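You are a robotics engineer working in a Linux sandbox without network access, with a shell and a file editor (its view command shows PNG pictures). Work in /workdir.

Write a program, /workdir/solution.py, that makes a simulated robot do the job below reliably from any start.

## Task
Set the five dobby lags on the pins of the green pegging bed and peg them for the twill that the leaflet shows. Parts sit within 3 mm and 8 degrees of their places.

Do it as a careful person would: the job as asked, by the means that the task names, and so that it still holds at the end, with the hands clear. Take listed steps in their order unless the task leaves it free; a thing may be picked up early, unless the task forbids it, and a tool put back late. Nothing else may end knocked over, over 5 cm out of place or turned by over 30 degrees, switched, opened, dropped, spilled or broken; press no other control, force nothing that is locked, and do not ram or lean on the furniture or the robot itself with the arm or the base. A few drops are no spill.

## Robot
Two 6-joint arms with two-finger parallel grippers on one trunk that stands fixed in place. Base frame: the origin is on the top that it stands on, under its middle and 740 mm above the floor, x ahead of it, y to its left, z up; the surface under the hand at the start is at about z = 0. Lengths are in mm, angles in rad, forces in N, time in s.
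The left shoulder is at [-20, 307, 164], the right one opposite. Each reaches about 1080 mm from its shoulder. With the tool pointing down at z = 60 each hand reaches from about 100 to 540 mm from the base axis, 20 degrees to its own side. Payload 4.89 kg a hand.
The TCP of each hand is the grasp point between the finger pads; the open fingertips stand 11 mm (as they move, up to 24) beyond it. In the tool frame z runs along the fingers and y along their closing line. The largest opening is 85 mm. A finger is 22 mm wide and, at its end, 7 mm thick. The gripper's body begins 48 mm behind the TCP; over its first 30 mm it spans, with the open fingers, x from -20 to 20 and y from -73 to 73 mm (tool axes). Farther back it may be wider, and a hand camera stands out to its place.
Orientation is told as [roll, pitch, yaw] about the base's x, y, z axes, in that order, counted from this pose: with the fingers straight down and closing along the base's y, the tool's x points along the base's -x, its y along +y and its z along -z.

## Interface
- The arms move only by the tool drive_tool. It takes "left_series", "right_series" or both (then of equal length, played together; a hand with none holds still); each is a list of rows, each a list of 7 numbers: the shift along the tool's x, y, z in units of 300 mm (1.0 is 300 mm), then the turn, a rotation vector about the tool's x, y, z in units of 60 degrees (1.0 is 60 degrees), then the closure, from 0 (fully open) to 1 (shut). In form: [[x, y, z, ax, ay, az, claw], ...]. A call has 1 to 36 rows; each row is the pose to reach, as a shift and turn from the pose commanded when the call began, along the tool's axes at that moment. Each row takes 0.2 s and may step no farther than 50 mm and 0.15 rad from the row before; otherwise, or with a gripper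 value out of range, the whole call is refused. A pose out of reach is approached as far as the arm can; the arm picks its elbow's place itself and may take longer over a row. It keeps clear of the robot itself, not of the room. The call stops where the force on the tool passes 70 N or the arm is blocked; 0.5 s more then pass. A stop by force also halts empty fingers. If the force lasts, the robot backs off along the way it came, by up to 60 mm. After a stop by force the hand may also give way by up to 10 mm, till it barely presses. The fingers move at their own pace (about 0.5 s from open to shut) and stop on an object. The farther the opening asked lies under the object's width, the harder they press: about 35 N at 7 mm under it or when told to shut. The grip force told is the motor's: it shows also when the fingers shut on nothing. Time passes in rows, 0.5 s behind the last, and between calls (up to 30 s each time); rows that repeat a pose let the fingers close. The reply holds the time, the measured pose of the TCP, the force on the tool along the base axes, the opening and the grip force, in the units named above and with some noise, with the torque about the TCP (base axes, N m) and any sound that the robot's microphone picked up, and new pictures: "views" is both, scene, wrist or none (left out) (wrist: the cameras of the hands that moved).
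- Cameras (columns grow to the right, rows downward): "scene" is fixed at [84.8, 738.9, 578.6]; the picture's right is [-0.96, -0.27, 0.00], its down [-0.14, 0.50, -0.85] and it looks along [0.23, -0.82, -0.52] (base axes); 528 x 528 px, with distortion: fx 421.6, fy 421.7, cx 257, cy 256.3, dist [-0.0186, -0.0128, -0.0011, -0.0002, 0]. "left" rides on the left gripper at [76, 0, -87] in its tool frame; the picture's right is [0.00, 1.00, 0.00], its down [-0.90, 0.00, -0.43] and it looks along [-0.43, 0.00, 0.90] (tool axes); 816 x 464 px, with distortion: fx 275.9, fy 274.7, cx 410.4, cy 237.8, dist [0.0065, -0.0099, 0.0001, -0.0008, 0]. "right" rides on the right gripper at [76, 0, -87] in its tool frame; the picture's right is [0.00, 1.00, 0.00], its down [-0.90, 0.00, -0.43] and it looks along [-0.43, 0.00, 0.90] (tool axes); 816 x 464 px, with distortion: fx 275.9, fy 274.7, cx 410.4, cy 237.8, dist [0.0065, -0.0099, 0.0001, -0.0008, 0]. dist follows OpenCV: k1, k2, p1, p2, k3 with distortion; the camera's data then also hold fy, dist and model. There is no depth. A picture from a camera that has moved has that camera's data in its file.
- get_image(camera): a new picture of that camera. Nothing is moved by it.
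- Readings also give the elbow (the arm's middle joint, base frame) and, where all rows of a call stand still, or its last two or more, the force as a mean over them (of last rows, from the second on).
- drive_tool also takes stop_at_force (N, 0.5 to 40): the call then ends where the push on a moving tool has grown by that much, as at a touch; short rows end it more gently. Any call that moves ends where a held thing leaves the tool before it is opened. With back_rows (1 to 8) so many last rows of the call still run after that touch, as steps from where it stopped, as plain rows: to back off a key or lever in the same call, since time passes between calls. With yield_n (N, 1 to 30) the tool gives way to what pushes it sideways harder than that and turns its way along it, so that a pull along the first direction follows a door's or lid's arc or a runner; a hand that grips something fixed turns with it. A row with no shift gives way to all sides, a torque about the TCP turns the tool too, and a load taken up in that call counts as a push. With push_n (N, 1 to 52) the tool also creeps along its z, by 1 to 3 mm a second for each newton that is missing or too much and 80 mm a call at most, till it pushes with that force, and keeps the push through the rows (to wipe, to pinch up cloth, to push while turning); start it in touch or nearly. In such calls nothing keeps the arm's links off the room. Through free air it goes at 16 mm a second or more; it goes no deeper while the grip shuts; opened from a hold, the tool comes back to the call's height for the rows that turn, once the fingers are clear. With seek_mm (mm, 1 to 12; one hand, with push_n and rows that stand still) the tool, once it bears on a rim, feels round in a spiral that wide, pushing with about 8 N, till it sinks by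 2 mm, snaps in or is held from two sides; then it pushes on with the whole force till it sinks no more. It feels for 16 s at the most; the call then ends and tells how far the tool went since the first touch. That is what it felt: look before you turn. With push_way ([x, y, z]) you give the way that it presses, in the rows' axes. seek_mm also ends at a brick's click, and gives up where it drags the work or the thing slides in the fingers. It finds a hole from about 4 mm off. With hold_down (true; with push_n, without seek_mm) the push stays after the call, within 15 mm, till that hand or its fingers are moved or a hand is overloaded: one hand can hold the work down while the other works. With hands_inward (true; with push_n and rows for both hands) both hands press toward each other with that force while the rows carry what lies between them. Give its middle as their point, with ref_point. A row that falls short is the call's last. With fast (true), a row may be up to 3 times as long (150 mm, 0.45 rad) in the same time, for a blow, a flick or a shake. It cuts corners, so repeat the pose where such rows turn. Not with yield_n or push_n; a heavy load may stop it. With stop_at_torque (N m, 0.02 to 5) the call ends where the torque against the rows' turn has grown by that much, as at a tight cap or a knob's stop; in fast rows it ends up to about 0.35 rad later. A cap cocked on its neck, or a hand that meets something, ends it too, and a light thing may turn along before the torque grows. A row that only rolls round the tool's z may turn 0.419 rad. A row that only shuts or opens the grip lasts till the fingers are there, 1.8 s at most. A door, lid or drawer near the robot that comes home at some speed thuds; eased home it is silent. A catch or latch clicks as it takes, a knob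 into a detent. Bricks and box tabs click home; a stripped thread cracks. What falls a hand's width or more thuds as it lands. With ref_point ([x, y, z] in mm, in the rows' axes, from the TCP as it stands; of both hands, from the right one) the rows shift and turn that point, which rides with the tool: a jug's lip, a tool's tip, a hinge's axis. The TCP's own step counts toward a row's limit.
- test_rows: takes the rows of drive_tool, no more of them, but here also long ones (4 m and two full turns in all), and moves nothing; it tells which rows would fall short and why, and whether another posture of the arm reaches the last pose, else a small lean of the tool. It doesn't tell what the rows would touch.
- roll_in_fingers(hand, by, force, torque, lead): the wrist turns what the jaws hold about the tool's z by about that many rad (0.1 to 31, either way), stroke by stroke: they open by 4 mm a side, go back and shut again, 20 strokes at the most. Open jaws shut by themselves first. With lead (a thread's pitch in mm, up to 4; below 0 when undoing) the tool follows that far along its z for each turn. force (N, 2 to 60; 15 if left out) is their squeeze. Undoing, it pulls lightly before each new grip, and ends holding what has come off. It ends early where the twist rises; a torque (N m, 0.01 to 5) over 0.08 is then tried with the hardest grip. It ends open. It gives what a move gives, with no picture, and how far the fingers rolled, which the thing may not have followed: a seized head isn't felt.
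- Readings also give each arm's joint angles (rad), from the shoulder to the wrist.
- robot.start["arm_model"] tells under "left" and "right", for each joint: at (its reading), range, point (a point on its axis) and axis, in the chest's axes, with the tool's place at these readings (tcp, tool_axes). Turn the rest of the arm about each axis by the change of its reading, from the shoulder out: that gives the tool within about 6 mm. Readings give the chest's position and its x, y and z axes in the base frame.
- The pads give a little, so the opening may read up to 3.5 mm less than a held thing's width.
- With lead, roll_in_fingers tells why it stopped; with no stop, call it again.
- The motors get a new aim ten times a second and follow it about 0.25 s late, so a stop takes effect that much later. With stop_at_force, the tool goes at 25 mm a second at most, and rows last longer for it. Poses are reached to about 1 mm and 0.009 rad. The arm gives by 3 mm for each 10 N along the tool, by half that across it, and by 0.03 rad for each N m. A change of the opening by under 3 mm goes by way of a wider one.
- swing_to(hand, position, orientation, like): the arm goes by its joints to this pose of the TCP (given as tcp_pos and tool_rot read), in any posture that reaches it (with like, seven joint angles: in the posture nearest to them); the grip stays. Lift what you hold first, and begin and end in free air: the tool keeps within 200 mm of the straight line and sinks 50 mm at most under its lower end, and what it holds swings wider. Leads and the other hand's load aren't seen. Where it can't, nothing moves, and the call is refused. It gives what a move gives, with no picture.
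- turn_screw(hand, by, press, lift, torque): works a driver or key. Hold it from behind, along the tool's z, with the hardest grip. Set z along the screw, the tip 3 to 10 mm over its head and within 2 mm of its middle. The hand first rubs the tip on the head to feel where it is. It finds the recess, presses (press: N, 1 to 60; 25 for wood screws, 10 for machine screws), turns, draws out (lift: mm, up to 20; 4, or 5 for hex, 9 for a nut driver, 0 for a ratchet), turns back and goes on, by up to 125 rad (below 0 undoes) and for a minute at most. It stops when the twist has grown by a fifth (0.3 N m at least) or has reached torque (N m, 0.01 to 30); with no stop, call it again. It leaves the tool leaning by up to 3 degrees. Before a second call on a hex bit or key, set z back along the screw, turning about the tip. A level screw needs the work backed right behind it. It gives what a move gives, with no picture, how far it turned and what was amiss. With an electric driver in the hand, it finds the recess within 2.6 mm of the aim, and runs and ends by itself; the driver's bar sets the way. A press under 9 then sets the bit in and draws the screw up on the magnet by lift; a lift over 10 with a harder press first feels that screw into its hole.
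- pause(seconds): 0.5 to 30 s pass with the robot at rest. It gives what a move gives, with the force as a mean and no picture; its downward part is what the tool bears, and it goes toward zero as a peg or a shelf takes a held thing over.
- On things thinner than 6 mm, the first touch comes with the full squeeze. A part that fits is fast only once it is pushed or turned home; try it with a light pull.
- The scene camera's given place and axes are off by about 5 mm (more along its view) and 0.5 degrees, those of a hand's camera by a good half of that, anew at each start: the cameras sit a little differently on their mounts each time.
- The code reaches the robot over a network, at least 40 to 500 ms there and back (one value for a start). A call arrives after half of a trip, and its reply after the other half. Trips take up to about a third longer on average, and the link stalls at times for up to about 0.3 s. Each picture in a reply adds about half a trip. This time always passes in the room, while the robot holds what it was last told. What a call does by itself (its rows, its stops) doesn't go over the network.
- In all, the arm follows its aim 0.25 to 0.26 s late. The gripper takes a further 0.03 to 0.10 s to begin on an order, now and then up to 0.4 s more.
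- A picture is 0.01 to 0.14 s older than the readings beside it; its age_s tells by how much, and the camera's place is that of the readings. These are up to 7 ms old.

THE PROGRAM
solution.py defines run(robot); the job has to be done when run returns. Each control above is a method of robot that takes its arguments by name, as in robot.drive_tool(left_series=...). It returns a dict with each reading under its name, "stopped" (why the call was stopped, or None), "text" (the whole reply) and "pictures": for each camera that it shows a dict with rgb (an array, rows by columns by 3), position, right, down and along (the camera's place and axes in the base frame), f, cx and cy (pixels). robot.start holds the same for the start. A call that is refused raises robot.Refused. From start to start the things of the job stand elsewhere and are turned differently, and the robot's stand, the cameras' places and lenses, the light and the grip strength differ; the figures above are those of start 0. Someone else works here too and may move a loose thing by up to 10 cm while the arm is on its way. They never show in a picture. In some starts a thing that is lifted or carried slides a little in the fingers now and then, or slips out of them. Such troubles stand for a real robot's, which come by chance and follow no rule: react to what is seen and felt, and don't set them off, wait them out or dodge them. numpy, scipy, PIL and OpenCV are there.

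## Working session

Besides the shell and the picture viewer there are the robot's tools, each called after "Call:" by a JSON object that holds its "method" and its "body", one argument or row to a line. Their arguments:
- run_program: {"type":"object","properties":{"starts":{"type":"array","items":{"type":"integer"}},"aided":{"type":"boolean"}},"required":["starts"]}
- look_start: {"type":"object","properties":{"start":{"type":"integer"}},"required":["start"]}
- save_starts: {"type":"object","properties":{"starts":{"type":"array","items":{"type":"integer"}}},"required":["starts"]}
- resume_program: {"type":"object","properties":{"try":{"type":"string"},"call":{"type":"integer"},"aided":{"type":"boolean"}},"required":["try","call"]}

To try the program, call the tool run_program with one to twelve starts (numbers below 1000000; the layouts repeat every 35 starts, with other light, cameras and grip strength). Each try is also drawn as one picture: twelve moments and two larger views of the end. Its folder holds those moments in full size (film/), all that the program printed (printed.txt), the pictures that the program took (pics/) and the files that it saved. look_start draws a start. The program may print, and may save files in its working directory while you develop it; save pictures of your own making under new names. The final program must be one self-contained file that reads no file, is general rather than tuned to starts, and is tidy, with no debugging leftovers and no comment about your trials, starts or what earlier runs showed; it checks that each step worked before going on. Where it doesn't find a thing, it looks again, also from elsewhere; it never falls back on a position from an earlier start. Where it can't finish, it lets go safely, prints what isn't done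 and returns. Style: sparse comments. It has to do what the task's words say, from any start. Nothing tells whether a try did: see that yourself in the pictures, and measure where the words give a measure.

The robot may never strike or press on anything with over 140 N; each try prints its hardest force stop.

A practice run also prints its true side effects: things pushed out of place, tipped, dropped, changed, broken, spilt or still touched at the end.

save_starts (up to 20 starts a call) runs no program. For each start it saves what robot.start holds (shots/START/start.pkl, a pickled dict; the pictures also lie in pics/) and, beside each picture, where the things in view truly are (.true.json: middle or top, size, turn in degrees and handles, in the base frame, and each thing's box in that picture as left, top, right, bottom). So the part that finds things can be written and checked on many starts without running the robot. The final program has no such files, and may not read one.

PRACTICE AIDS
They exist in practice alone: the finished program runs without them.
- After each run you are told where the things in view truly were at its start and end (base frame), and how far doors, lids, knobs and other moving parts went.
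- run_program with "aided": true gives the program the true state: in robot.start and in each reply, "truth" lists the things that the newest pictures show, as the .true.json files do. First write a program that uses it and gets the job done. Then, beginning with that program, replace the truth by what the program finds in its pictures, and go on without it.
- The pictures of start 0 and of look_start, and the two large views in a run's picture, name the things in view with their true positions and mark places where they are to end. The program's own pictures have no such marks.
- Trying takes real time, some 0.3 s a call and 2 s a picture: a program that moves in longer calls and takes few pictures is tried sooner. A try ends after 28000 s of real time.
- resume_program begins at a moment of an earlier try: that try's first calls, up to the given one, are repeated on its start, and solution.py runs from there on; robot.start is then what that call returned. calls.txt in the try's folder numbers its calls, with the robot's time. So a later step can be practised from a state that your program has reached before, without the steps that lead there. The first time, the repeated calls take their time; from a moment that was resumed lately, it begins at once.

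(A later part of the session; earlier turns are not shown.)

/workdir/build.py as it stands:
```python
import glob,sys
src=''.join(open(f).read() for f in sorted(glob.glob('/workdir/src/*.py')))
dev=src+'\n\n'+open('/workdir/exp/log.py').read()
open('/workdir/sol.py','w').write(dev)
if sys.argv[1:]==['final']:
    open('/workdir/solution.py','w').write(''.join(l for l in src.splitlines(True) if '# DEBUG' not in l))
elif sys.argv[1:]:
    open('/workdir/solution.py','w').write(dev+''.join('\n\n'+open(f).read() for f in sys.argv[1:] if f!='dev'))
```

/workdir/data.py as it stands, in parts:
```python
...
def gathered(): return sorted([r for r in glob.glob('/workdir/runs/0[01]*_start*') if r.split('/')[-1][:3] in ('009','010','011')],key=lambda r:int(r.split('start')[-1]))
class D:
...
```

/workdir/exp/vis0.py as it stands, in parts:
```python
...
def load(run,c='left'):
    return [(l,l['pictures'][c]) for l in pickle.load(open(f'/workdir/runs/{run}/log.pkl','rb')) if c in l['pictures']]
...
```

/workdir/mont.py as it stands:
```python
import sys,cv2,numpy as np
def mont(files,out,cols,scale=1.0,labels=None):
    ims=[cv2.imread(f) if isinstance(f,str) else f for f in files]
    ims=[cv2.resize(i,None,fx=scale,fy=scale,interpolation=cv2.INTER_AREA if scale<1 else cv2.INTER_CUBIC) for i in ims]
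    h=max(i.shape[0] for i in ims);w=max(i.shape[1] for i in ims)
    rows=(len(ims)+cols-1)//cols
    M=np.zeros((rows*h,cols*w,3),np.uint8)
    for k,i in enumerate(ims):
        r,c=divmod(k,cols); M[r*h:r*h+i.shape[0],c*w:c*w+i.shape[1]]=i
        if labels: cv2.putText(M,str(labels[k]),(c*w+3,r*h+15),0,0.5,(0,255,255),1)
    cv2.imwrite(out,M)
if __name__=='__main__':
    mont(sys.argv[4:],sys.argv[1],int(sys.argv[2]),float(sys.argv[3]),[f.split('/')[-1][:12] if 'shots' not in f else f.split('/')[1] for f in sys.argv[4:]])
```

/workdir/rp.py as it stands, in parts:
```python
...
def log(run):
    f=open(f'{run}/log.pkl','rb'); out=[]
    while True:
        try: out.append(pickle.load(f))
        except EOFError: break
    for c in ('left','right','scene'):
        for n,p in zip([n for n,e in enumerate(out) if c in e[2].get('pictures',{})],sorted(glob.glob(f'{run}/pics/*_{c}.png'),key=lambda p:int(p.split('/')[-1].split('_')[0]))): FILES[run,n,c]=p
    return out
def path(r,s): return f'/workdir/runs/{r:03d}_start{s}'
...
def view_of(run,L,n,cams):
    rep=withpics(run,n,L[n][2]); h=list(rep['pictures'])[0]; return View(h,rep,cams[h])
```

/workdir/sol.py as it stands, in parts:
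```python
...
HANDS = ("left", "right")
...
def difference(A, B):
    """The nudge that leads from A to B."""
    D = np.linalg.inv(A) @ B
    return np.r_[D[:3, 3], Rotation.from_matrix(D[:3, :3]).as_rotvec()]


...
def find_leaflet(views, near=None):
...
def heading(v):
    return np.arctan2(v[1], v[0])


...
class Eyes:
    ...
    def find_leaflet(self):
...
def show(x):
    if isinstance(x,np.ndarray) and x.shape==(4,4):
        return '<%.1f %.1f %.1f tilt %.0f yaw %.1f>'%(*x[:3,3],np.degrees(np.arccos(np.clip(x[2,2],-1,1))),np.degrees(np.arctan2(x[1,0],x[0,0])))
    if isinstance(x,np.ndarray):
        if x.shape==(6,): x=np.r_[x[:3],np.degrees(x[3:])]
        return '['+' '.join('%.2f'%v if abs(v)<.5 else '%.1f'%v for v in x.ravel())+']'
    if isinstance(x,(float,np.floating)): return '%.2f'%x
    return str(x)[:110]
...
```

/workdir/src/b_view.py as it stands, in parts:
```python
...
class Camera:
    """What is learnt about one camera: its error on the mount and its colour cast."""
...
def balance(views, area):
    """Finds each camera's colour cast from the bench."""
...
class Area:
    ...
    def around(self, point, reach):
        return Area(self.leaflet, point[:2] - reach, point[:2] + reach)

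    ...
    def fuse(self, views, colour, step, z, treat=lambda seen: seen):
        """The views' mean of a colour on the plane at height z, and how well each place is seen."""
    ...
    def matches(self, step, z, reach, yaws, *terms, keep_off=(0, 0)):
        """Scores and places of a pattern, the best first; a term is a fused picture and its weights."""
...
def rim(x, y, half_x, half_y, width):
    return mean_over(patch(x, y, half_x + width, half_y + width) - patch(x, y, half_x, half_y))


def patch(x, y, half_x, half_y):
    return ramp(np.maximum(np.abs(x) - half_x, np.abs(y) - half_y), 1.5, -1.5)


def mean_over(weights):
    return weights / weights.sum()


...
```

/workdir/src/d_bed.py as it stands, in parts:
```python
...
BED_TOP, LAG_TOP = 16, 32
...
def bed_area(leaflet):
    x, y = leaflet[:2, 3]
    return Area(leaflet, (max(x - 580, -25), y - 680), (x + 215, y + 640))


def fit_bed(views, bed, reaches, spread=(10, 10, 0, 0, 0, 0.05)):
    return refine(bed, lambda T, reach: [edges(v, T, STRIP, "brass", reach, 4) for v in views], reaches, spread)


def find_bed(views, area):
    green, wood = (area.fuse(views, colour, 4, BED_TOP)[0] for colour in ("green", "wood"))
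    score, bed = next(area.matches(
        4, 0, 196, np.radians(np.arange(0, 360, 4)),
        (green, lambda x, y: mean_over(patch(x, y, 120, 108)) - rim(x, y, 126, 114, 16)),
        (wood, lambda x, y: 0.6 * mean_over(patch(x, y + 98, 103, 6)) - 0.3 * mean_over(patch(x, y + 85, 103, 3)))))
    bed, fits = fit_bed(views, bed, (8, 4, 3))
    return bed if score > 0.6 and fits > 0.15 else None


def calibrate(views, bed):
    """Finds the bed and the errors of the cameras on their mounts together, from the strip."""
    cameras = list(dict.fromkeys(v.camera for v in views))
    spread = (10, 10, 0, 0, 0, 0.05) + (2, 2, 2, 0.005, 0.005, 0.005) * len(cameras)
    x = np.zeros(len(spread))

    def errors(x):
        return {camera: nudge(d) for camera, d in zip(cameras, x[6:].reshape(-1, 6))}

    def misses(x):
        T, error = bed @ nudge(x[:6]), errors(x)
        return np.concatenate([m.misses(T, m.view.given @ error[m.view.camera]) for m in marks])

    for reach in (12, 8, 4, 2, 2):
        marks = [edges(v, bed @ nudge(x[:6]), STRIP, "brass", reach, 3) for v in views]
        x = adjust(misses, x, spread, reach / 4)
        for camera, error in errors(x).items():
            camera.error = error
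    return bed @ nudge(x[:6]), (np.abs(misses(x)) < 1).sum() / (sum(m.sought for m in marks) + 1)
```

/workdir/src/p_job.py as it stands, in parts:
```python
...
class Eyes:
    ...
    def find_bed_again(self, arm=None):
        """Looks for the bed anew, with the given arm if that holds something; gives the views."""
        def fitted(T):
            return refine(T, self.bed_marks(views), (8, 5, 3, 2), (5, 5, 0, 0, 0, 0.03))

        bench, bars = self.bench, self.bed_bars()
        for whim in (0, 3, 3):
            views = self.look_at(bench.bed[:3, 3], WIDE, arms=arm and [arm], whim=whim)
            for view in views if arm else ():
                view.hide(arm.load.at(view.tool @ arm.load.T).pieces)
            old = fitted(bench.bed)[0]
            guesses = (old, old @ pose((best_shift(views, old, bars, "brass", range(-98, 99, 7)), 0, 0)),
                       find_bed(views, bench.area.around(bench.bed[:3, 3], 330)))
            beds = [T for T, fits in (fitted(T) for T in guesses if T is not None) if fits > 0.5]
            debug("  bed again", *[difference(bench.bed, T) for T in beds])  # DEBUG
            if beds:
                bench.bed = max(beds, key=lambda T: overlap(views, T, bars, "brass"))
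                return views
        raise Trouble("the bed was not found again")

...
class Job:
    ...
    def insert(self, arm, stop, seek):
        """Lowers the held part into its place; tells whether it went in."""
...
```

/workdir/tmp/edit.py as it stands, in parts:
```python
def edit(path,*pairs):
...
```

```bash
cd /workdir && python3 - <<'E'
import sys; sys.path.insert(0,'tmp')
from edit import edit
edit('src/d_bed.py',
(('def find_bed(views, area):','def calibrate('),
'''def find_bed(views, area, yaw=0.0, turn=np.pi):
    """The bed, bare or with lags on it, turned from yaw by no more than turn; or None."""
    green, wood = (area.fuse(views, colour, 4, BED_TOP)[0] for colour in ("green", "wood"))
    score, bed = next(area.matches(
        4, 0, 196, yaw + np.arange(-turn, turn, 0.07),
        (green + wood, lambda x, y: mean_over(patch(x, y, 120, 108)) - rim(x, y, 126, 114, 16)),
        (wood, lambda x, y: 0.6 * mean_over(patch(x, y + 98, 103, 6)) - 0.3 * mean_over(patch(x, y + 85, 103, 3)))))
    print('score',round(score,2),end=' ')  # DEBUG
    bed, fits = fit_bed(views, bed, (8, 4, 3))
    return bed if score > 0.6 and fits > 0.15 else None


'''))
edit('src/p_job.py',('find_bed(views, bench.area.around(bench.bed[:3, 3], 330)))','find_bed(views, bench.area.around(old[:3, 3], 330), heading(old[:, 0]), 0.63))'))
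E
python3 build.py; cat > tmp/r24.py <<'E'
import sys,re,time,os; sys.path.insert(0,'/workdir')
from rp import *
import glob
sol.debug=lambda *a:None
for run in sorted(glob.glob('runs/01[2349]*')+glob.glob('runs/021*'))[int(sys.argv[1])::2]:
    run='/workdir/'+run
    if not os.path.exists(run+'/world.pkl'): continue
    L=log(run); W=pickle.load(open(run+'/world.pkl','rb')); bed=W['bed']
    cams={h:Camera() for h in HANDS}
    ns=[n for n in range(1,30) if L[n][2].get('pictures')][:8]
    views=[view_of(run,L,n,cams) for n in ns]; area=bed_area(W['leaflet']); balance(views,area)
    T=find_bed(views,area)
    print(run[-12:],T is not None and show(difference(bed,T)[[0,1,5]]))
E
(python3 tmp/r24.py 0 > tmp/a.txt 2>&1 & python3 tmp/r24.py 1 > tmp/b.txt 2>&1; wait); cat tmp/a.txt tmp/b.txt | paste - -
```

```text
Traceback (most recent call last):	  File "/workdir/tmp/r24.py", line 11, in <module>
  File "/workdir/rp.py", line 47, in view_of	    rep=withpics(run,n,L[n][2]); h=list(rep['pictures'])[0]; return View(h,rep,cams[h])
  File "/workdir/rp.py", line 18, in withpics	    rep=dict(rep); rep['pictures']={k:dict(p,rgb=np.ascontiguousarray(cv2.imread(FILES[run,n,k])[...,::-1])) for k,p in rep.get('pictures',{}).items()}
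                                                                                 ~~~~~^^^^^^^^^	KeyError: ('/workdir/runs/013_start104', 1, 'right')
Traceback (most recent call last):	  File "/workdir/tmp/r24.py", line 11, in <module>
  File "/workdir/rp.py", line 47, in view_of	    rep=withpics(run,n,L[n][2]); h=list(rep['pictures'])[0]; return View(h,rep,cams[h])
  File "/workdir/rp.py", line 18, in withpics	    rep=dict(rep); rep['pictures']={k:dict(p,rgb=np.ascontiguousarray(cv2.imread(FILES[run,n,k])[...,::-1])) for k,p in rep.get('pictures',{}).items()}
                                                                                 ~~~~~^^^^^^^^^	KeyError: ('/workdir/runs/013_start106', 1, 'right')
```

```bash
cd /workdir && df -h . | tail -1; sed -i "s|if not os.path.exists(run+'/world.pkl'): continue|if not os.path.exists(run+'/world.pkl') or not glob.glob(run+'/pics/*.png'): continue|" tmp/r24.py; (python3 tmp/r24.py 0 > tmp/a.txt 2>&1 & python3 tmp/r24.py 1 > tmp/b.txt 2>&1; wait); cat tmp/a.txt tmp/b.txt | paste - -; cat data.py | head -40
```

```text
/dev/vda        252G  4.2G   77G   6% /
score 1.34 019_start175 [-0.9 1.3 -0.00]	score 1.27 019_start192 [2.1 1.3 0.00]
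score 1.31 019_start195 [-2.5 -96.5 -0.00]	score 1.29 019_start197 [-2.4 -3.2 -0.00]
score 1.2 019_start199 [-1.0 -0.8 -0.00]	score 1.4 019_start201 [-0.7 2.5 0.00]
score 1.3 021_start178 [-3.0 1.0 0.00]	score 1.2 021_start194 [0.28 -1.1 0.01]
score 1.48 021_start203 [3.8 -3.3 -0.02]	score 1.5 021_start206 [2.0 -1.5 -0.01]
score 1.39 021_start208 [2.4 4.1 0.00]	score 1.45 021_start228 [0.41 0.8 -0.00]
score 1.24 019_start190 [4.7 -0.42 -0.04]	score 1.45 019_start193 [1.4 2.4 -0.00]
score 1.48 019_start196 [1.9 1.3 -0.00]	score 1.33 019_start198 [1.9 1.2 0.00]
score 1.24 019_start200 [2.2 2.7 -0.00]	score 1.4 019_start205 [3.2 -0.37 -0.00]
score 1.17 021_start191 [2.8 4.3 0.01]	score 1.49 021_start202 [-1.2 0.8 0.00]
score 1.35 021_start204 [3.4 3.7 -0.00]	score 1.42 021_start207 [-1.5 -1.5 -0.00]
score 1.3 021_start209 [-2.3 2.4 0.00]	score 1.47 021_start233 [-4.0 -74.8 -0.02]
import pickle,glob,sys
sys.path.insert(0,'/workdir')
from sol import *
from mont import mont
def log(run):
    f=open(f'{run}/log.pkl','rb'); out=[]
    while True:
        try: out.append(pickle.load(f))
        except EOFError: return out
def gathered(): return sorted([r for r in glob.glob('/workdir/runs/0[01]*_start*') if r.split('/')[-1][:3] in ('009','010','011')],key=lambda r:int(r.split('start')[-1]))
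class D:
    def __init__(s,run):
        s.n=int(run.split('start')[-1]); L=log(run); s.cams={n:Camera() for n in('left','right','scene')}; s.reply=L[0][2]
        s.start=[View(c,L[0][2],s.cams[c]) for c in('scene','left','right')]; s.survey=[];s.calib=[];s.leaf=[];s.close=[]
        for k,(n,kw,rep) in enumerate(L):
            if n=='tag':
                r=L[k-1][2]; h=list(r['pictures'])[0]; v=View(h,r,s.cams[h])
                if rep=='survey': s.survey.append(v)
                elif rep=='calib': s.calib.append(v)
                elif rep=='leaflet': s.leaf.append(v)
                elif s.close and s.close[-1][0]==rep[1]: s.close[-1][1].append(v)
                else: s.close.append((rep[1],[v]))
            if n=='things': s.things=rep
        s.bed=[t for t in s.things if 'bed' in t['name']][0]; s.rack=[t for t in s.things if 'rack' in t['name']]
        s.lags=[t for t in s.things if 'wooden' in t['name']]; s.pegs=[t for t in s.things if 'dobby peg' in t['name']]
def bgr(v): return np.ascontiguousarray(np.clip(v,0,255).astype(np.uint8)[...,::-1])
```

```bash
cd /workdir && sed -i 's/return bed if score > 0.6 and fits > 0.15 else None/return bed if score > 0.7 and fits > 0.15 else None/' src/d_bed.py && python3 build.py && cat > tmp/r25.py <<'E'
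import sys; sys.path.insert(0,'/workdir')
from data import *
for run in gathered()[int(sys.argv[1])::2]:
    d=D(run); leaflet=find_leaflet(d.start)[0]; area=bed_area(leaflet); balance(d.survey,area); T=find_bed(d.survey,area)
    print(d.n,T is not None and (np.round(T[:2,3]-d.bed['centre'][:2]),round((np.degrees(heading(T[:,0]))-d.bed['yaw']+180)%360-180)))
E
(python3 tmp/r25.py 0 > tmp/a.txt 2>&1 & python3 tmp/r25.py 1 > tmp/b.txt 2>&1; wait); cat tmp/a.txt tmp/b.txt | paste - - -; sed -i "/print('score'/d" src/d_bed.py; python3 build.py; (python3 tmp/r22.py 0 > tmp/a.txt 2>&1 & python3 tmp/r22.py 1 > tmp/b.txt 2>&1; wait); cat tmp/a.txt tmp/b.txt | sed 's/np.float64//g' | grep again
```

```text
Traceback (most recent call last):	  File "/workdir/tmp/r25.py", line 4, in <module>	    d=D(run); leaflet=find_leaflet(d.start)[0]; area=bed_area(leaflet); balance(d.survey,area); T=find_bed(d.survey,area)
  File "/workdir/data.py", line 13, in __init__	    s.n=int(run.split('start')[-1]); L=log(run); s.cams={n:Camera() for n in('left','right','scene')}; s.reply=L[0][2]	                                       ~~~^^^^^
  File "/workdir/data.py", line 6, in log	    f=open(f'{run}/log.pkl','rb'); out=[]	FileNotFoundError: [Errno 2] No such file or directory: '/workdir/runs/011_start0/log.pkl'
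score 1.47 0 (array([-3.,  1.]), 0)	score 1.44 5 (array([3., 2.]), 0)	score 1.48 8 (array([-0.,  0.]), 0)
score 1.4 12 (array([-3.,  1.]), 0)	score 1.3 19 (array([-1., -1.]), 1)	score 1.39 28 (array([0., 0.]), 0)
score 1.16 34 (array([-6.,  1.]), 0)		
again (0, 0) 10 0.62 [(0.6), (0.9), (1.1), (0.4), (0.4), (0.2), (0.9), (0.7), (0.3), (0.7)]
again (28, 0) 10 0.62 [(0.6), (0.9), (1.1), (0.4), (0.4), (0.2), (0.9), (0.7), (0.3), (0.7)]
again (-56, 1) 10 0.62 [(0.6), (0.9), (1.1), (0.4), (0.4), (0.2), (0.9), (0.7), (0.3), (0.7)]
again (41, -2) 10 0.62 [(0.6), (0.9), (1.1), (0.4), (0.4), (0.2), (0.9), (0.7), (0.3), (0.7)]
again (60, 60) 10 0.63 [(0.6), (0.9), (1.1), (0.4), (0.4), (0.2), (0.9), (0.7), (0.4), (0.7)]
again (0, 0) 10 0.44 [(0.3), (0.3), (0.7), (0.5), (0.4), (0.4), (0.4), (0.5), (0.6), (0.3)]
again (28, 0) 10 0.44 [(0.3), (0.3), (0.7), (0.5), (0.4), (0.4), (0.4), (0.5), (0.6), (0.3)]
again (-56, 1) 10 0.44 [(0.3), (0.3), (0.7), (0.5), (0.4), (0.4), (0.4), (0.5), (0.6), (0.3)]
again (41, -2) 10 0.44 [(0.3), (0.3), (0.7), (0.5), (0.4), (0.4), (0.4), (0.5), (0.6), (0.3)]
again (60, 60) 10 0.44 [(0.3), (0.3), (0.7), (0.5), (0.4), (0.4), (0.4), (0.5), (0.6), (0.3)]
```

```bash
cd /workdir && python3 build.py dev && rm -rf tmp/src_v22 && cp -r src tmp/src_v22 && awk 'length>120 && !/# DEBUG/' src/*.py
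```

```text
(no output)
```

Call:
{"method": "run_program", "body": {
  "starts": [203,210,211,212,213,214,215,216,217,218,219,220],
  "aided": true
}}

```text
start 203: the program ran to its end; ended at 672 s after 308 calls; force stops 0; side effects: none; picture: runs/022_start203/film.png
truly, at the start (base frame, mm): pegging bed middle [345.0, -98.0, 16.0], turned -90.0 degrees; wooden lag middle [150.0, 210.0, 13.0], turned 42.0 degrees; wooden lag middle [289.0, 230.0, 17.0], turned -97.0 degrees; wooden lag middle [197.0, 70.0, 17.0], turned 5.0 degrees; wooden lag middle [366.0, 215.0, 17.0], turned -88.0 degrees; wooden lag middle [598.0, 264.0, 8.0], turned 74.0 degrees; blue dobby peg middle [371.0, -508.0, 16.0], turned 147.0 degrees; blue dobby peg middle [212.0, -247.0, 16.0], turned 54.0 degrees; blue dobby peg middle [489.0, -100.0, 16.0], turned 135.0 degrees; blue dobby peg middle [193.0, -193.0, 16.0], turned -4.0 degrees; red dobby peg middle [312.0, -408.0, 25.0], turned 147.0 degrees; blue dobby peg middle [232.0, -471.0, 16.0], turned -176.0 degrees; blue dobby peg middle [515.0, -328.0, 16.0], turned 109.0 degrees; blue dobby peg middle [213.0, -293.0, 16.0], turned 129.0 degrees; blue dobby peg middle [198.0, -463.0, 16.0], turned -34.0 degrees; red dobby peg middle [466.0, -516.0, 16.0], turned 96.0 degrees
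truly, at the end (base frame, mm): pegging bed middle [345.0, -98.0, 16.0], turned -90.0 degrees; wooden lag middle [356.0, -99.0, 24.0], turned 90.0 degrees; wooden lag middle [436.0, -99.0, 24.0], turned -91.0 degrees; wooden lag middle [316.0, -99.0, 24.0], turned 90.0 degrees; wooden lag middle [395.0, -99.0, 24.0], turned -90.0 degrees; wooden lag middle [275.0, -99.0, 24.0], turned 90.0 degrees; blue dobby peg middle [395.0, -113.0, 35.0], turned -154.0 degrees; blue dobby peg middle [275.0, -29.0, 35.0], turned 70.0 degrees; blue dobby peg middle [437.0, -29.0, 35.0], turned 149.0 degrees; blue dobby peg middle [356.0, -113.0, 35.0], turned -4.0 degrees; red dobby peg middle [315.0, -169.0, 35.0], turned 171.0 degrees; blue dobby peg middle [316.0, -85.0, 35.0], turned -70.0 degrees; blue dobby peg middle [435.0, -141.0, 35.0], turned 137.0 degrees; blue dobby peg middle [316.0, -57.0, 35.0], turned 145.0 degrees; blue dobby peg middle [356.0, -85.0, 35.0], turned 55.0 degrees; red dobby peg middle [395.0, -170.0, 35.0], turned 156.0 degrees
The lags are set and pegged.

start 210: the program ran to its end; ended at 728 s after 337 calls; force stops 0; side effects: none; picture: runs/022_start210/film.png
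truly, at the start (base frame, mm): pegging bed middle [340.0, -125.0, 16.0], turned -90.0 degrees; wooden lag middle [156.0, -38.0, 8.0], turned 88.0 degrees; wooden lag middle [313.0, 194.0, 17.0], turned -86.0 degrees; wooden lag middle [390.0, 177.0, 17.0], turned 88.0 degrees; wooden lag middle [185.0, 188.0, 14.0], turned 154.0 degrees; wooden lag middle [548.0, 273.0, 14.0], turned -169.0 degrees; blue dobby peg middle [163.0, -256.0, 16.0], turned -2.0 degrees; blue dobby peg middle [436.0, -523.0, 6.0], turned -179.0 degrees; blue dobby peg middle [208.0, -437.0, 16.0], turned 78.0 degrees; blue dobby peg middle [506.0, -351.0, 16.0], turned -53.0 degrees; red dobby peg middle [212.0, -370.0, 16.0], turned -112.0 degrees; blue dobby peg middle [167.0, -181.0, 16.0], turned -78.0 degrees; blue dobby peg middle [385.0, -307.0, 25.0], turned 82.0 degrees; blue dobby peg middle [462.0, -547.0, 16.0], turned 16.0 degrees; blue dobby peg middle [398.0, -512.0, 16.0], turned -32.0 degrees; red dobby peg middle [503.0, -458.0, 16.0], turned 157.0 degrees
truly, at the end (base frame, mm): pegging bed middle [340.0, -125.0, 16.0], turned -90.0 degrees; wooden lag middle [350.0, -125.0, 24.0], turned 90.0 degrees; wooden lag middle [311.0, -126.0, 24.0], turned -90.0 degrees; wooden lag middle [391.0, -126.0, 24.0], turned 89.0 degrees; wooden lag middle [431.0, -127.0, 24.0], turned -90.0 degrees; wooden lag middle [271.0, -124.0, 24.0], turned 89.0 degrees; blue dobby peg middle [432.0, -57.0, 35.0], turned 28.0 degrees; blue dobby peg middle [312.0, -84.0, 35.0], turned 45.0 degrees; blue dobby peg middle [350.0, -139.0, 35.0], turned 153.0 degrees; blue dobby peg middle [391.0, -140.0, 35.0], turned -22.0 degrees; red dobby peg middle [311.0, -196.0, 35.0], turned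 -99.0 degrees; blue dobby peg middle [271.0, -83.0, 35.0], turned -76.0 degrees; blue dobby peg middle [390.0, -168.0, 35.0], turned 110.0 degrees; blue dobby peg middle [350.0, -112.0, 35.0], turned 76.0 degrees; blue dobby peg middle [311.0, -112.0, 35.0], turned 45.0 degrees; red dobby peg middle [390.0, -197.0, 35.0], turned -143.0 degrees
52 TROUBLE it has moved None
The lags are set and pegged.

start 211: the program ran to its end; ended at 701 s after 319 calls; force stops 0; side effects: none; picture: runs/022_start211/film.png
truly, at the start (base frame, mm): pegging bed middle [237.0, -134.0, 16.0], turned -180.0 degrees; wooden lag middle [180.0, 216.0, 13.0], turned 52.0 degrees; wooden lag middle [305.0, 228.0, 17.0], turned -101.0 degrees; wooden lag middle [347.0, 155.0, 17.0], turned -100.0 degrees; wooden lag middle [400.0, 145.0, 17.0], turned -100.0 degrees; wooden lag middle [481.0, 169.0, 17.0], turned -90.0 degrees; blue dobby peg middle [199.0, -295.0, 16.0], turned -9.0 degrees; blue dobby peg middle [494.0, -195.0, 16.0], turned 103.0 degrees; blue dobby peg middle [234.0, -412.0, 16.0], turned 165.0 degrees; blue dobby peg middle [171.0, -381.0, 16.0], turned -139.0 degrees; red dobby peg middle [368.0, -509.0, 16.0], turned -82.0 degrees; blue dobby peg middle [363.0, -343.0, 15.0], turned 64.0 degrees; blue dobby peg middle [302.0, -485.0, 25.0], turned 42.0 degrees; blue dobby peg middle [272.0, -281.0, 16.0], turned -118.0 degrees; blue dobby peg middle [408.0, -288.0, 16.0], turned -57.0 degrees; red dobby peg middle [564.0, -363.0, 16.0], turned -174.0 degrees
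truly, at the end (base frame, mm): pegging bed middle [237.0, -134.0, 16.0], turned -180.0 degrees; wooden lag middle [237.0, -225.0, 24.0], turned 0.0 degrees; wooden lag middle [237.0, -185.0, 24.0], turned -180.0 degrees; wooden lag middle [237.0, -145.0, 24.0], turned -180.0 degrees; wooden lag middle [237.0, -65.0, 24.0], turned -180.0 degrees; wooden lag middle [236.0, -105.0, 24.0], turned -180.0 degrees; blue dobby peg middle [306.0, -65.0, 35.0], turned 5.0 degrees; blue dobby peg middle [278.0, -105.0, 35.0], turned 134.0 degrees; blue dobby peg middle [279.0, -65.0, 35.0], turned -153.0 degrees; blue dobby peg middle [195.0, -185.0, 35.0], turned -5.0 degrees; red dobby peg middle [167.0, -185.0, 35.0], turned -36.0 degrees; blue dobby peg middle [307.0, -225.0, 35.0], turned 103.0 degrees; blue dobby peg middle [196.0, -226.0, 35.0], turned -103.0 degrees; blue dobby peg middle [251.0, -145.0, 35.0], turned -27.0 degrees; blue dobby peg middle [223.0, -185.0, 35.0], turned 73.0 degrees; blue dobby peg middle [223.0, -145.0, 35.0], turned 43.0 degrees
88 TROUBLE the left hand did not get to its goal stopped in row 7 (left hand): the held thing left t
The lags are set and pegged.

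start 212: the program ran to its end; ended at 658 s after 317 calls; force stops 0; side effects: none; picture: runs/022_start212/film.png
truly, at the start (base frame, mm): pegging bed middle [353.0, -74.0, 16.0], turned -176.0 degrees; wooden lag middle [185.0, 207.0, 14.0], turned -70.0 degrees; wooden lag middle [287.0, 207.0, 17.0], turned -90.0 degrees; wooden lag middle [341.0, 207.0, 17.0], turned -90.0 degrees; wooden lag middle [395.0, 207.0, 17.0], turned -90.0 degrees; wooden lag middle [519.0, 237.0, 14.0], turned -130.0 degrees; blue dobby peg middle [160.0, -329.0, 16.0], turned -121.0 degrees; blue dobby peg middle [193.0, -490.0, 16.0], turned 98.0 degrees; blue dobby peg middle [390.0, -526.0, 16.0], turned -70.0 degrees; blue dobby peg middle [517.0, -77.0, 16.0], turned 61.0 degrees; red dobby peg middle [223.0, -528.0, 16.0], turned 117.0 degrees; blue dobby peg middle [193.0, -423.0, 6.0], turned -87.0 degrees; blue dobby peg middle [564.0, -377.0, 16.0], turned -5.0 degrees; blue dobby peg middle [436.0, -357.0, 25.0], turned -151.0 degrees; blue dobby peg middle [505.0, -327.0, 16.0], turned -104.0 degrees; red dobby peg middle [202.0, -310.0, 16.0], turned 48.0 degrees
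truly, at the end (base frame, mm): pegging bed middle [353.0, -74.0, 16.0], turned -176.0 degrees; wooden lag middle [356.0, -125.0, 24.0], turned -176.0 degrees; wooden lag middle [360.0, -165.0, 24.0], turned -176.0 degrees; wooden lag middle [347.0, -5.0, 24.0], turned -176.0 degrees; wooden lag middle [353.0, -86.0, 24.0], turned -176.0 degrees; wooden lag middle [350.0, -45.0, 24.0], turned -176.0 degrees; blue dobby peg middle [367.0, -84.0, 35.0], turned -131.0 degrees; blue dobby peg middle [314.0, -128.0, 35.0], turned -167.0 degrees; blue dobby peg middle [342.0, -126.0, 35.0], turned -37.0 degrees; blue dobby peg middle [389.0, -2.0, 35.0], turned 80.0 degrees; red dobby peg middle [286.0, -130.0, 35.0], turned -147.0 degrees; blue dobby peg middle [339.0, -87.0, 35.0], turned 48.0 degrees; blue dobby peg middle [392.0, -42.0, 35.0], turned 44.0 degrees; blue dobby peg middle [318.0, -168.0, 35.0], turned -117.0 degrees; blue dobby peg middle [429.0, -160.0, 35.0], turned -85.0 degrees; red dobby peg middle [280.0, -50.0, 35.0], turned 68.0 degrees
70 TROUBLE the fingers did not shut on it None
The lags are set and pegged.

start 213: the program ran to its end; ended at 615 s after 307 calls; force stops 0; side effects: none; picture: runs/022_start213/film.png
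truly, at the start (base frame, mm): pegging bed middle [253.0, -84.0, 16.0], turned -1.0 degrees; wooden lag middle [163.0, 172.0, 8.0], turned -97.0 degrees; wooden lag middle [265.0, 208.0, 17.0], turned -93.0 degrees; wooden lag middle [370.0, 203.0, 17.0], turned -93.0 degrees; wooden lag middle [424.0, 200.0, 17.0], turned -93.0 degrees; wooden lag middle [480.0, 253.0, 17.0], turned 84.0 degrees; blue dobby peg middle [323.0, -435.0, 25.0], turned 174.0 degrees; blue dobby peg middle [387.0, -268.0, 16.0], turned 125.0 degrees; blue dobby peg middle [358.0, -224.0, 16.0], turned -65.0 degrees; blue dobby peg middle [183.0, -311.0, 16.0], turned 92.0 degrees; red dobby peg middle [309.0, -272.0, 16.0], turned -89.0 degrees; blue dobby peg middle [223.0, -436.0, 16.0], turned 0.0 degrees; blue dobby peg middle [505.0, -163.0, 16.0], turned -118.0 degrees; blue dobby peg middle [485.0, -214.0, 16.0], turned 83.0 degrees; blue dobby peg middle [438.0, -377.0, 15.0], turned -89.0 degrees; red dobby peg middle [492.0, -56.0, 16.0], turned -104.0 degrees
truly, at the end (base frame, mm): pegging bed middle [253.0, -84.0, 16.0], turned -1.0 degrees; wooden lag middle [254.0, -114.0, 24.0], turned 179.0 degrees; wooden lag middle [254.0, -73.0, 24.0], turned 179.0 degrees; wooden lag middle [255.0, 6.0, 24.0], turned 179.0 degrees; wooden lag middle [253.0, -154.0, 24.0], turned 179.0 degrees; wooden lag middle [255.0, -34.0, 24.0], turned -1.0 degrees; blue dobby peg middle [211.0, -153.0, 35.0], turned -112.0 degrees; blue dobby peg middle [212.0, -113.0, 35.0], turned 170.0 degrees; blue dobby peg middle [240.0, -114.0, 35.0], turned -36.0 degrees; blue dobby peg middle [185.0, 7.0, 35.0], turned 106.0 degrees; red dobby peg middle [323.0, -115.0, 35.0], turned -60.0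 degrees; blue dobby peg middle [269.0, -34.0, 35.0], turned -1.0 degrees; blue dobby peg middle [297.0, -34.0, 35.0], turned -88.0 degrees; blue dobby peg middle [297.0, 6.0, 35.0], turned 110.0 degrees; blue dobby peg middle [240.0, -73.0, 35.0], turned -61.0 degrees; red dobby peg middle [325.0, -35.0, 35.0], turned -90.0 degrees
The lags are set and pegged.

start 214: the program ran to its end; ended at 673 s after 315 calls; force stops 0; side effects: none; picture: runs/022_start214/film.png
truly, at the start (base frame, mm): pegging bed middle [207.0, -124.0, 16.0], turned 10.0 degrees; wooden lag middle [175.0, 232.0, 14.0], turned 140.0 degrees; wooden lag middle [306.0, 203.0, 17.0], turned -83.0 degrees; wooden lag middle [359.0, 209.0, 17.0], turned -83.0 degrees; wooden lag middle [445.0, -9.0, 13.0], turned 88.0 degrees; wooden lag middle [504.0, 265.0, 15.0], turned 79.0 degrees; blue dobby peg middle [383.0, -264.0, 16.0], turned -109.0 degrees; blue dobby peg middle [480.0, -261.0, 16.0], turned -7.0 degrees; blue dobby peg middle [520.0, -448.0, 16.0], turned 145.0 degrees; red dobby peg middle [480.0, -363.0, 25.0], turned -112.0 degrees; blue dobby peg middle [552.0, -364.0, 16.0], turned 68.0 degrees; blue dobby peg middle [303.0, -359.0, 25.0], turned 14.0 degrees; blue dobby peg middle [520.0, -506.0, 16.0], turned 138.0 degrees; blue dobby peg middle [490.0, -224.0, 16.0], turned 60.0 degrees; red dobby peg middle [326.0, -494.0, 25.0], turned -121.0 degrees; blue dobby peg middle [304.0, -307.0, 25.0], turned 138.0 degrees
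truly, at the end (base frame, mm): pegging bed middle [207.0, -124.0, 16.0], turned 10.0 degrees; wooden lag middle [205.0, -113.0, 24.0], turned -170.0 degrees; wooden lag middle [191.0, -35.0, 24.0], turned -170.0 degrees; wooden lag middle [218.0, -192.0, 24.0], turned -170.0 degrees; wooden lag middle [211.0, -152.0, 24.0], turned 10.0 degrees; wooden lag middle [198.0, -74.0, 24.0], turned 10.0 degrees; blue dobby peg middle [219.0, -111.0, 35.0], turned -70.0 degrees; blue dobby peg middle [191.0, -115.0, 35.0], turned 18.0 degrees; blue dobby peg middle [232.0, -28.0, 35.0], turned -147.0 degrees; blue dobby peg middle [149.0, -205.0, 35.0], turned -111.0 degrees; red dobby peg middle [280.0, -140.0, 35.0], turned -71.0 degrees; blue dobby peg middle [122.0, -47.0, 35.0], turned 136.0 degrees; blue dobby peg middle [197.0, -155.0, 35.0], turned 69.0 degrees; blue dobby peg middle [170.0, -159.0, 35.0], turned -123.0 degrees; blue dobby peg middle [211.0, -72.0, 35.0], turned 85.0 degrees; red dobby peg middle [267.0, -62.0, 35.0], turned -36.0 degrees
198 TROUBLE it slipped from the fingers stopped in row 7 (right hand): the held thing left the tool;
The lags are set and pegged.

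start 215: the program ran to its end; ended at 970 s after 374 calls; force stops 0; side effects: none; picture: runs/022_start215/film.png
truly, at the start (base frame, mm): pegging bed middle [168.0, -152.0, 16.0], turned -90.0 degrees; wooden lag middle [175.0, 197.0, 13.0], turned 38.0 degrees; wooden lag middle [181.0, 27.0, 8.0], turned 178.0 degrees; wooden lag middle [375.0, 198.0, 17.0], turned -91.0 degrees; wooden lag middle [319.0, 241.0, 17.0], turned -98.0 degrees; wooden lag middle [671.0, 230.0, 8.0], turned -76.0 degrees; blue dobby peg middle [372.0, -428.0, 15.0], turned -172.0 degrees; blue dobby peg middle [353.0, -541.0, 16.0], turned -113.0 degrees; blue dobby peg middle [324.0, -145.0, 16.0], turned 167.0 degrees; blue dobby peg middle [236.0, -498.0, 16.0], turned -157.0 degrees; red dobby peg middle [424.0, -425.0, 15.0], turned -89.0 degrees; blue dobby peg middle [501.0, -345.0, 16.0], turned -31.0 degrees; blue dobby peg middle [554.0, -437.0, 16.0], turned -156.0 degrees; blue dobby peg middle [492.0, -542.0, 16.0], turned -158.0 degrees; blue dobby peg middle [290.0, -514.0, 16.0], turned 80.0 degrees; red dobby peg middle [486.0, -84.0, 16.0], turned -71.0 degrees
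truly, at the end (base frame, mm): pegging bed middle [168.0, -152.0, 16.0], turned -90.0 degrees; wooden lag middle [99.0, -152.0, 24.0], turned 90.0 degrees; wooden lag middle [139.0, -152.0, 24.0], turned 90.0 degrees; wooden lag middle [260.0, -151.0, 24.0], turned -90.0 degrees; wooden lag middle [179.0, -152.0, 24.0], turned -90.0 degrees; wooden lag middle [219.0, -152.0, 24.0], turned -90.0 degrees; blue dobby peg middle [99.0, -110.0, 35.0], turned -30.0 degrees; blue dobby peg middle [179.0, -138.0, 35.0], turned -23.0 degrees; blue dobby peg middle [219.0, -193.0, 35.0], turned 168.0 degrees; blue dobby peg middle [180.0, -166.0, 35.0], turned -68.0 degrees; red dobby peg middle [140.0, -222.0, 35.0], turned 60.0 degrees; blue dobby peg middle [260.0, -81.0, 35.0], turned 13.0 degrees; blue dobby peg middle [139.0, -110.0, 35.0], turned -82.0 degrees; blue dobby peg middle [98.0, -82.0, 35.0], turned -69.0 degrees; blue dobby peg middle [139.0, -138.0, 35.0], turned 170.0 degrees; red dobby peg middle [220.0, -222.0, 35.0], turned -132.0 degrees
91 TROUBLE the fingers met something stopped in row 16 (left hand): the force on the tool changed by
102 TROUBLE the fingers did not shut on it None
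The lags are set and pegged.

start 216: the program ran to its end; ended at 715 s after 342 calls; force stops 0; side effects: none; picture: runs/022_start216/film.png
truly, at the start (base frame, mm): pegging bed middle [326.0, -34.0, 16.0], turned -94.0 degrees; wooden lag middle [195.0, 306.0, 15.0], turned 76.0 degrees; wooden lag middle [289.0, 279.0, 17.0], turned -92.0 degrees; wooden lag middle [343.0, 277.0, 17.0], turned -92.0 degrees; wooden lag middle [397.0, 275.0, 17.0], turned -92.0 degrees; wooden lag middle [451.0, 273.0, 17.0], turned -92.0 degrees; blue dobby peg middle [246.0, -438.0, 16.0], turned 178.0 degrees; blue dobby peg middle [225.0, -215.0, 16.0], turned 161.0 degrees; blue dobby peg middle [409.0, -449.0, 16.0], turned 175.0 degrees; red dobby peg middle [266.0, -418.0, 6.0], turned -3.0 degrees; blue dobby peg middle [216.0, -394.0, 16.0], turned -153.0 degrees; blue dobby peg middle [325.0, -427.0, 6.0], turned 19.0 degrees; blue dobby peg middle [494.0, -226.0, 16.0], turned 85.0 degrees; blue dobby peg middle [232.0, -184.0, 16.0], turned 91.0 degrees; red dobby peg middle [479.0, -142.0, 16.0], turned -179.0 degrees; blue dobby peg middle [301.0, -230.0, 15.0], turned -11.0 degrees
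truly, at the end (base frame, mm): pegging bed middle [326.0, -34.0, 16.0], turned -94.0 degrees; wooden lag middle [377.0, -36.0, 24.0], turned 86.0 degrees; wooden lag middle [338.0, -34.0, 24.0], turned -94.0 degrees; wooden lag middle [257.0, -30.0, 24.0], turned -94.0 degrees; wooden lag middle [418.0, -39.0, 24.0], turned -94.0 degrees; wooden lag middle [297.0, -31.0, 24.0], turned -94.0 degrees; blue dobby peg middle [260.0, 12.0, 35.0], turned -155.0 degrees; blue dobby peg middle [423.0, 31.0, 35.0], turned 46.0 degrees; blue dobby peg middle [375.0, -50.0, 35.0], turned 172.0 degrees; blue dobby peg middle [337.0, -48.0, 35.0], turned -120.0 degrees; red dobby peg middle [293.0, -101.0, 35.0], turned 161.0 degrees; blue dobby peg middle [300.0, 11.0, 35.0], turned -110.0 degrees; blue dobby peg middle [339.0, -20.0, 35.0], turned -81.0 degrees; blue dobby peg middle [415.0, -81.0, 35.0], turned 111.0 degrees; blue dobby peg middle [374.0, -78.0, 35.0], turned 102.0 degrees; red dobby peg middle [372.0, -106.0, 35.0], turned -167.0 degrees
The lags are set and pegged.

start 217: the program ran to its end; ended at 612 s after 340 calls; force stops 0; side effects: none; picture: runs/022_start217/film.png
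truly, at the start (base frame, mm): pegging bed middle [375.0, 154.0, 16.0], turned -91.0 degrees; wooden lag middle [181.0, 436.0, 8.0], turned -74.0 degrees; wooden lag middle [277.0, 442.0, 17.0], turned 89.0 degrees; wooden lag middle [343.0, 446.0, 17.0], turned -78.0 degrees; wooden lag middle [406.0, 464.0, 17.0], turned -66.0 degrees; wooden lag middle [648.0, 507.0, 8.0], turned 86.0 degrees; blue dobby peg middle [187.0, -204.0, 16.0], turned 143.0 degrees; blue dobby peg middle [405.0, -300.0, 16.0], turned -2.0 degrees; blue dobby peg middle [431.0, -21.0, 16.0], turned -47.0 degrees; blue dobby peg middle [213.0, 145.0, 16.0], turned 132.0 degrees; red dobby peg middle [280.0, -292.0, 16.0], turned -146.0 degrees; blue dobby peg middle [198.0, -112.0, 16.0], turned -68.0 degrees; blue dobby peg middle [186.0, 6.0, 16.0], turned 20.0 degrees; blue dobby peg middle [421.0, -270.0, 16.0], turned 165.0 degrees; blue dobby peg middle [205.0, -44.0, 16.0], turned -21.0 degrees; red dobby peg middle [545.0, -242.0, 16.0], turned 50.0 degrees
truly, at the end (base frame, mm): pegging bed middle [375.0, 154.0, 16.0], turned -91.0 degrees; wooden lag middle [426.0, 154.0, 24.0], turned -91.0 degrees; wooden lag middle [306.0, 155.0, 24.0], turned 89.0 degrees; wooden lag middle [466.0, 153.0, 24.0], turned -91.0 degrees; wooden lag middle [346.0, 155.0, 24.0], turned -91.0 degrees; wooden lag middle [386.0, 154.0, 24.0], turned 89.0 degrees; blue dobby peg middle [468.0, 222.0, 35.0], turned -157.0 degrees; blue dobby peg middle [308.0, 225.0, 35.0], turned 57.0 degrees; blue dobby peg middle [466.0, 110.0, 35.0], turned -33.0 degrees; blue dobby peg middle [308.0, 198.0, 35.0], turned 146.0 degrees; red dobby peg middle [425.0, 84.0, 35.0], turned -63.0 degrees;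 blue dobby peg middle [426.0, 140.0, 35.0], turned -25.0 degrees; blue dobby peg middle [386.0, 139.0, 35.0], turned 48.0 degrees; blue dobby peg middle [347.0, 198.0, 35.0], turned -151.0 degrees; blue dobby peg middle [426.0, 112.0, 35.0], turned 19.0 degrees; red dobby peg middle [345.0, 86.0, 35.0], turned 94.0 degrees
The lags are set and pegged.

start 218: the program ran to its end; ended at 664 s after 317 calls; force stops 0; side effects: none; picture: runs/022_start218/film.png
truly, at the start (base frame, mm): pegging bed middle [345.0, 124.0, 16.0], turned -87.0 degrees; wooden lag middle [308.0, 464.0, 17.0], turned 92.0 degrees; wooden lag middle [173.0, 405.0, 8.0], turned 90.0 degrees; wooden lag middle [374.0, 459.0, 17.0], turned -87.0 degrees; wooden lag middle [428.0, 462.0, 17.0], turned -87.0 degrees; wooden lag middle [511.0, 538.0, 16.0], turned -70.0 degrees; blue dobby peg middle [380.0, -243.0, 25.0], turned 7.0 degrees; blue dobby peg middle [458.0, -38.0, 16.0], turned 165.0 degrees; blue dobby peg middle [533.0, -162.0, 6.0], turned -91.0 degrees; blue dobby peg middle [497.0, 70.0, 16.0], turned -96.0 degrees; red dobby peg middle [446.0, -297.0, 16.0], turned 98.0 degrees; blue dobby peg middle [353.0, -67.0, 25.0], turned 35.0 degrees; blue dobby peg middle [290.0, -56.0, 16.0], turned 128.0 degrees; red dobby peg middle [416.0, -249.0, 16.0], turned 83.0 degrees; blue dobby peg middle [386.0, -148.0, 25.0], turned 27.0 degrees; blue dobby peg middle [206.0, -192.0, 16.0], turned -173.0 degrees
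truly, at the end (base frame, mm): pegging bed middle [345.0, 124.0, 16.0], turned -87.0 degrees; wooden lag middle [396.0, 126.0, 24.0], turned 93.0 degrees; wooden lag middle [436.0, 128.0, 24.0], turned 93.0 degrees; wooden lag middle [317.0, 122.0, 24.0], turned -87.0 degrees; wooden lag middle [356.0, 125.0, 24.0], turned -87.0 degrees; wooden lag middle [277.0, 121.0, 24.0], turned -87.0 degrees; blue dobby peg middle [357.0, 111.0, 35.0], turned 41.0 degrees; blue dobby peg middle [316.0, 136.0, 35.0], turned -178.0 degrees; blue dobby peg middle [272.0, 191.0, 35.0], turned 19.0 degrees; blue dobby peg middle [397.0, 112.0, 35.0], turned -33.0 degrees; red dobby peg middle [400.0, 56.0, 35.0], turned 132.0 degrees; blue dobby peg middle [314.0, 164.0, 35.0], turned 22.0 degrees; blue dobby peg middle [438.0, 87.0, 35.0], turned 52.0 degrees; blue dobby peg middle [275.0, 163.0, 35.0], turned 148.0 degrees; blue dobby peg middle [355.0, 139.0, 35.0], turned 31.0 degrees; red dobby peg middle [320.0, 53.0, 35.0], turned 130.0 degrees
112 OUT [0.49 -0.01 0.00]
The lags are set and pegged.

start 219: the program ran to its end; ended at 1035 s after 421 calls; force stops 0; side effects: none; picture: runs/022_start219/film.png
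truly, at the start (base frame, mm): pegging bed middle [384.0, -43.0, 16.0], turned -175.0 degrees; wooden lag middle [192.0, 270.0, 14.0], turned 55.0 degrees; wooden lag middle [311.0, 291.0, 17.0], turned -94.0 degrees; wooden lag middle [365.0, 287.0, 17.0], turned -94.0 degrees; wooden lag middle [419.0, 283.0, 17.0], turned -94.0 degrees; wooden lag middle [473.0, 278.0, 17.0], turned -94.0 degrees; blue dobby peg middle [220.0, -217.0, 6.0], turned 90.0 degrees; blue dobby peg middle [281.0, -427.0, 16.0], turned -53.0 degrees; red dobby peg middle [210.0, -389.0, 16.0], turned -118.0 degrees; blue dobby peg middle [167.0, -287.0, 16.0], turned 155.0 degrees; blue dobby peg middle [196.0, -214.0, 16.0], turned 66.0 degrees; blue dobby peg middle [456.0, -197.0, 16.0], turned 51.0 degrees; blue dobby peg middle [556.0, -315.0, 16.0], turned 74.0 degrees; red dobby peg middle [304.0, -335.0, 15.0], turned -92.0 degrees; blue dobby peg middle [216.0, -272.0, 16.0], turned -48.0 degrees; blue dobby peg middle [253.0, -275.0, 25.0], turned 87.0 degrees
truly, at the end (base frame, mm): pegging bed middle [319.0, 19.0, 16.0], turned -176.0 degrees; wooden lag middle [322.0, -31.0, 24.0], turned 4.0 degrees; wooden lag middle [320.0, 8.0, 24.0], turned -176.0 degrees; wooden lag middle [313.0, 88.0, 24.0], turned -175.0 degrees; wooden lag middle [325.0, -71.0, 24.0], turned -176.0 degrees; wooden lag middle [316.0, 49.0, 24.0], turned -176.0 degrees; blue dobby peg middle [355.0, 91.0, 35.0], turned -11.0 degrees; blue dobby peg middle [283.0, -74.0, 35.0], turned -40.0 degrees; blue dobby peg middle [395.0, -67.0, 35.0], turned -78.0 degrees; blue dobby peg middle [330.0, 49.0, 34.0], turned 13.0 degrees; red dobby peg middle [252.0, -37.0, 35.0], turned 31.0 degrees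; blue dobby peg middle [383.0, 94.0, 35.0], turned -130.0 degrees; blue dobby peg middle [334.0, 10.0, 35.0], turned 85.0 degrees; blue dobby peg middle [308.0, -32.0, 35.0], turned 85.0 degrees; blue dobby peg middle [281.0, -34.0, 35.0], turned 63.0 degrees; red dobby peg middle [246.0, 44.0, 34.0], turned 19.0 degrees
The lags are set and pegged.

start 220: the program ran to its end; ended at 708 s after 372 calls; force stops 0; side effects: none; picture: runs/022_start220/film.png
truly, at the start (base frame, mm): pegging bed middle [363.0, -22.0, 16.0], turned -155.0 degrees; wooden lag middle [219.0, 262.0, 13.0], turned -84.0 degrees; wooden lag middle [132.0, 207.0, 8.0], turned -82.0 degrees; wooden lag middle [361.0, 300.0, 17.0], turned -84.0 degrees; wooden lag middle [415.0, 306.0, 17.0], turned -84.0 degrees; wooden lag middle [469.0, 312.0, 17.0], turned -84.0 degrees; blue dobby peg middle [513.0, -288.0, 16.0], turned -22.0 degrees; blue dobby peg middle [501.0, -416.0, 16.0], turned -37.0 degrees; blue dobby peg middle [309.0, -348.0, 25.0], turned 34.0 degrees; blue dobby peg middle [526.0, -330.0, 16.0], turned -6.0 degrees; blue dobby peg middle [195.0, -288.0, 16.0], turned 102.0 degrees; blue dobby peg middle [361.0, -322.0, 25.0], turned 87.0 degrees; blue dobby peg middle [181.0, -152.0, 16.0], turned 163.0 degrees; blue dobby peg middle [449.0, -435.0, 16.0], turned -151.0 degrees; red dobby peg middle [342.0, -415.0, 16.0], turned -147.0 degrees; blue dobby peg middle [173.0, -80.0, 16.0], turned 49.0 degrees
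truly, at the end (base frame, mm): pegging bed middle [363.0, -22.0, 16.0], turned -155.0 degrees; wooden lag middle [350.0, 4.0, 24.0], turned -155.0 degrees; wooden lag middle [385.0, -68.0, 24.0], turned -155.0 degrees; wooden lag middle [333.0, 40.0, 24.0], turned -155.0 degrees; wooden lag middle [368.0, -31.0, 24.0], turned -155.0 degrees; wooden lag middle [401.0, -104.0, 24.0], turned -155.0 degrees; blue dobby peg middle [465.0, -74.0, 35.0], turned 5.0 degrees; blue dobby peg middle [396.0, 70.0, 35.0], turned 17.0 degrees; blue dobby peg middle [347.0, -85.0, 35.0], turned 74.0 degrees; blue dobby peg middle [362.0, 11.0, 35.0], turned 36.0 degrees; red dobby peg middle [287.0, -25.0, 35.0], turned -86.0 degrees; blue dobby peg middle [372.0, 58.0, 35.0], turned 143.0 degrees; blue dobby peg middle [363.0, -121.0, 35.0], turned 128.0 degrees; blue dobby peg middle [381.0, -25.0, 35.0], turned 157.0 degrees; blue dobby peg middle [387.0, 22.0, 35.0], turned -96.0 degrees; red dobby peg middle [322.0, -97.0, 35.0], turned -107.0 degrees
96 TROUBLE it slipped from the fingers stopped in row 8 (right hand): the held thing left the tool; 
115 TROUBLE it slipped from the fingers stopped in row 7 (right hand): the held thing left the tool;
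The lags are set and pegged.
```

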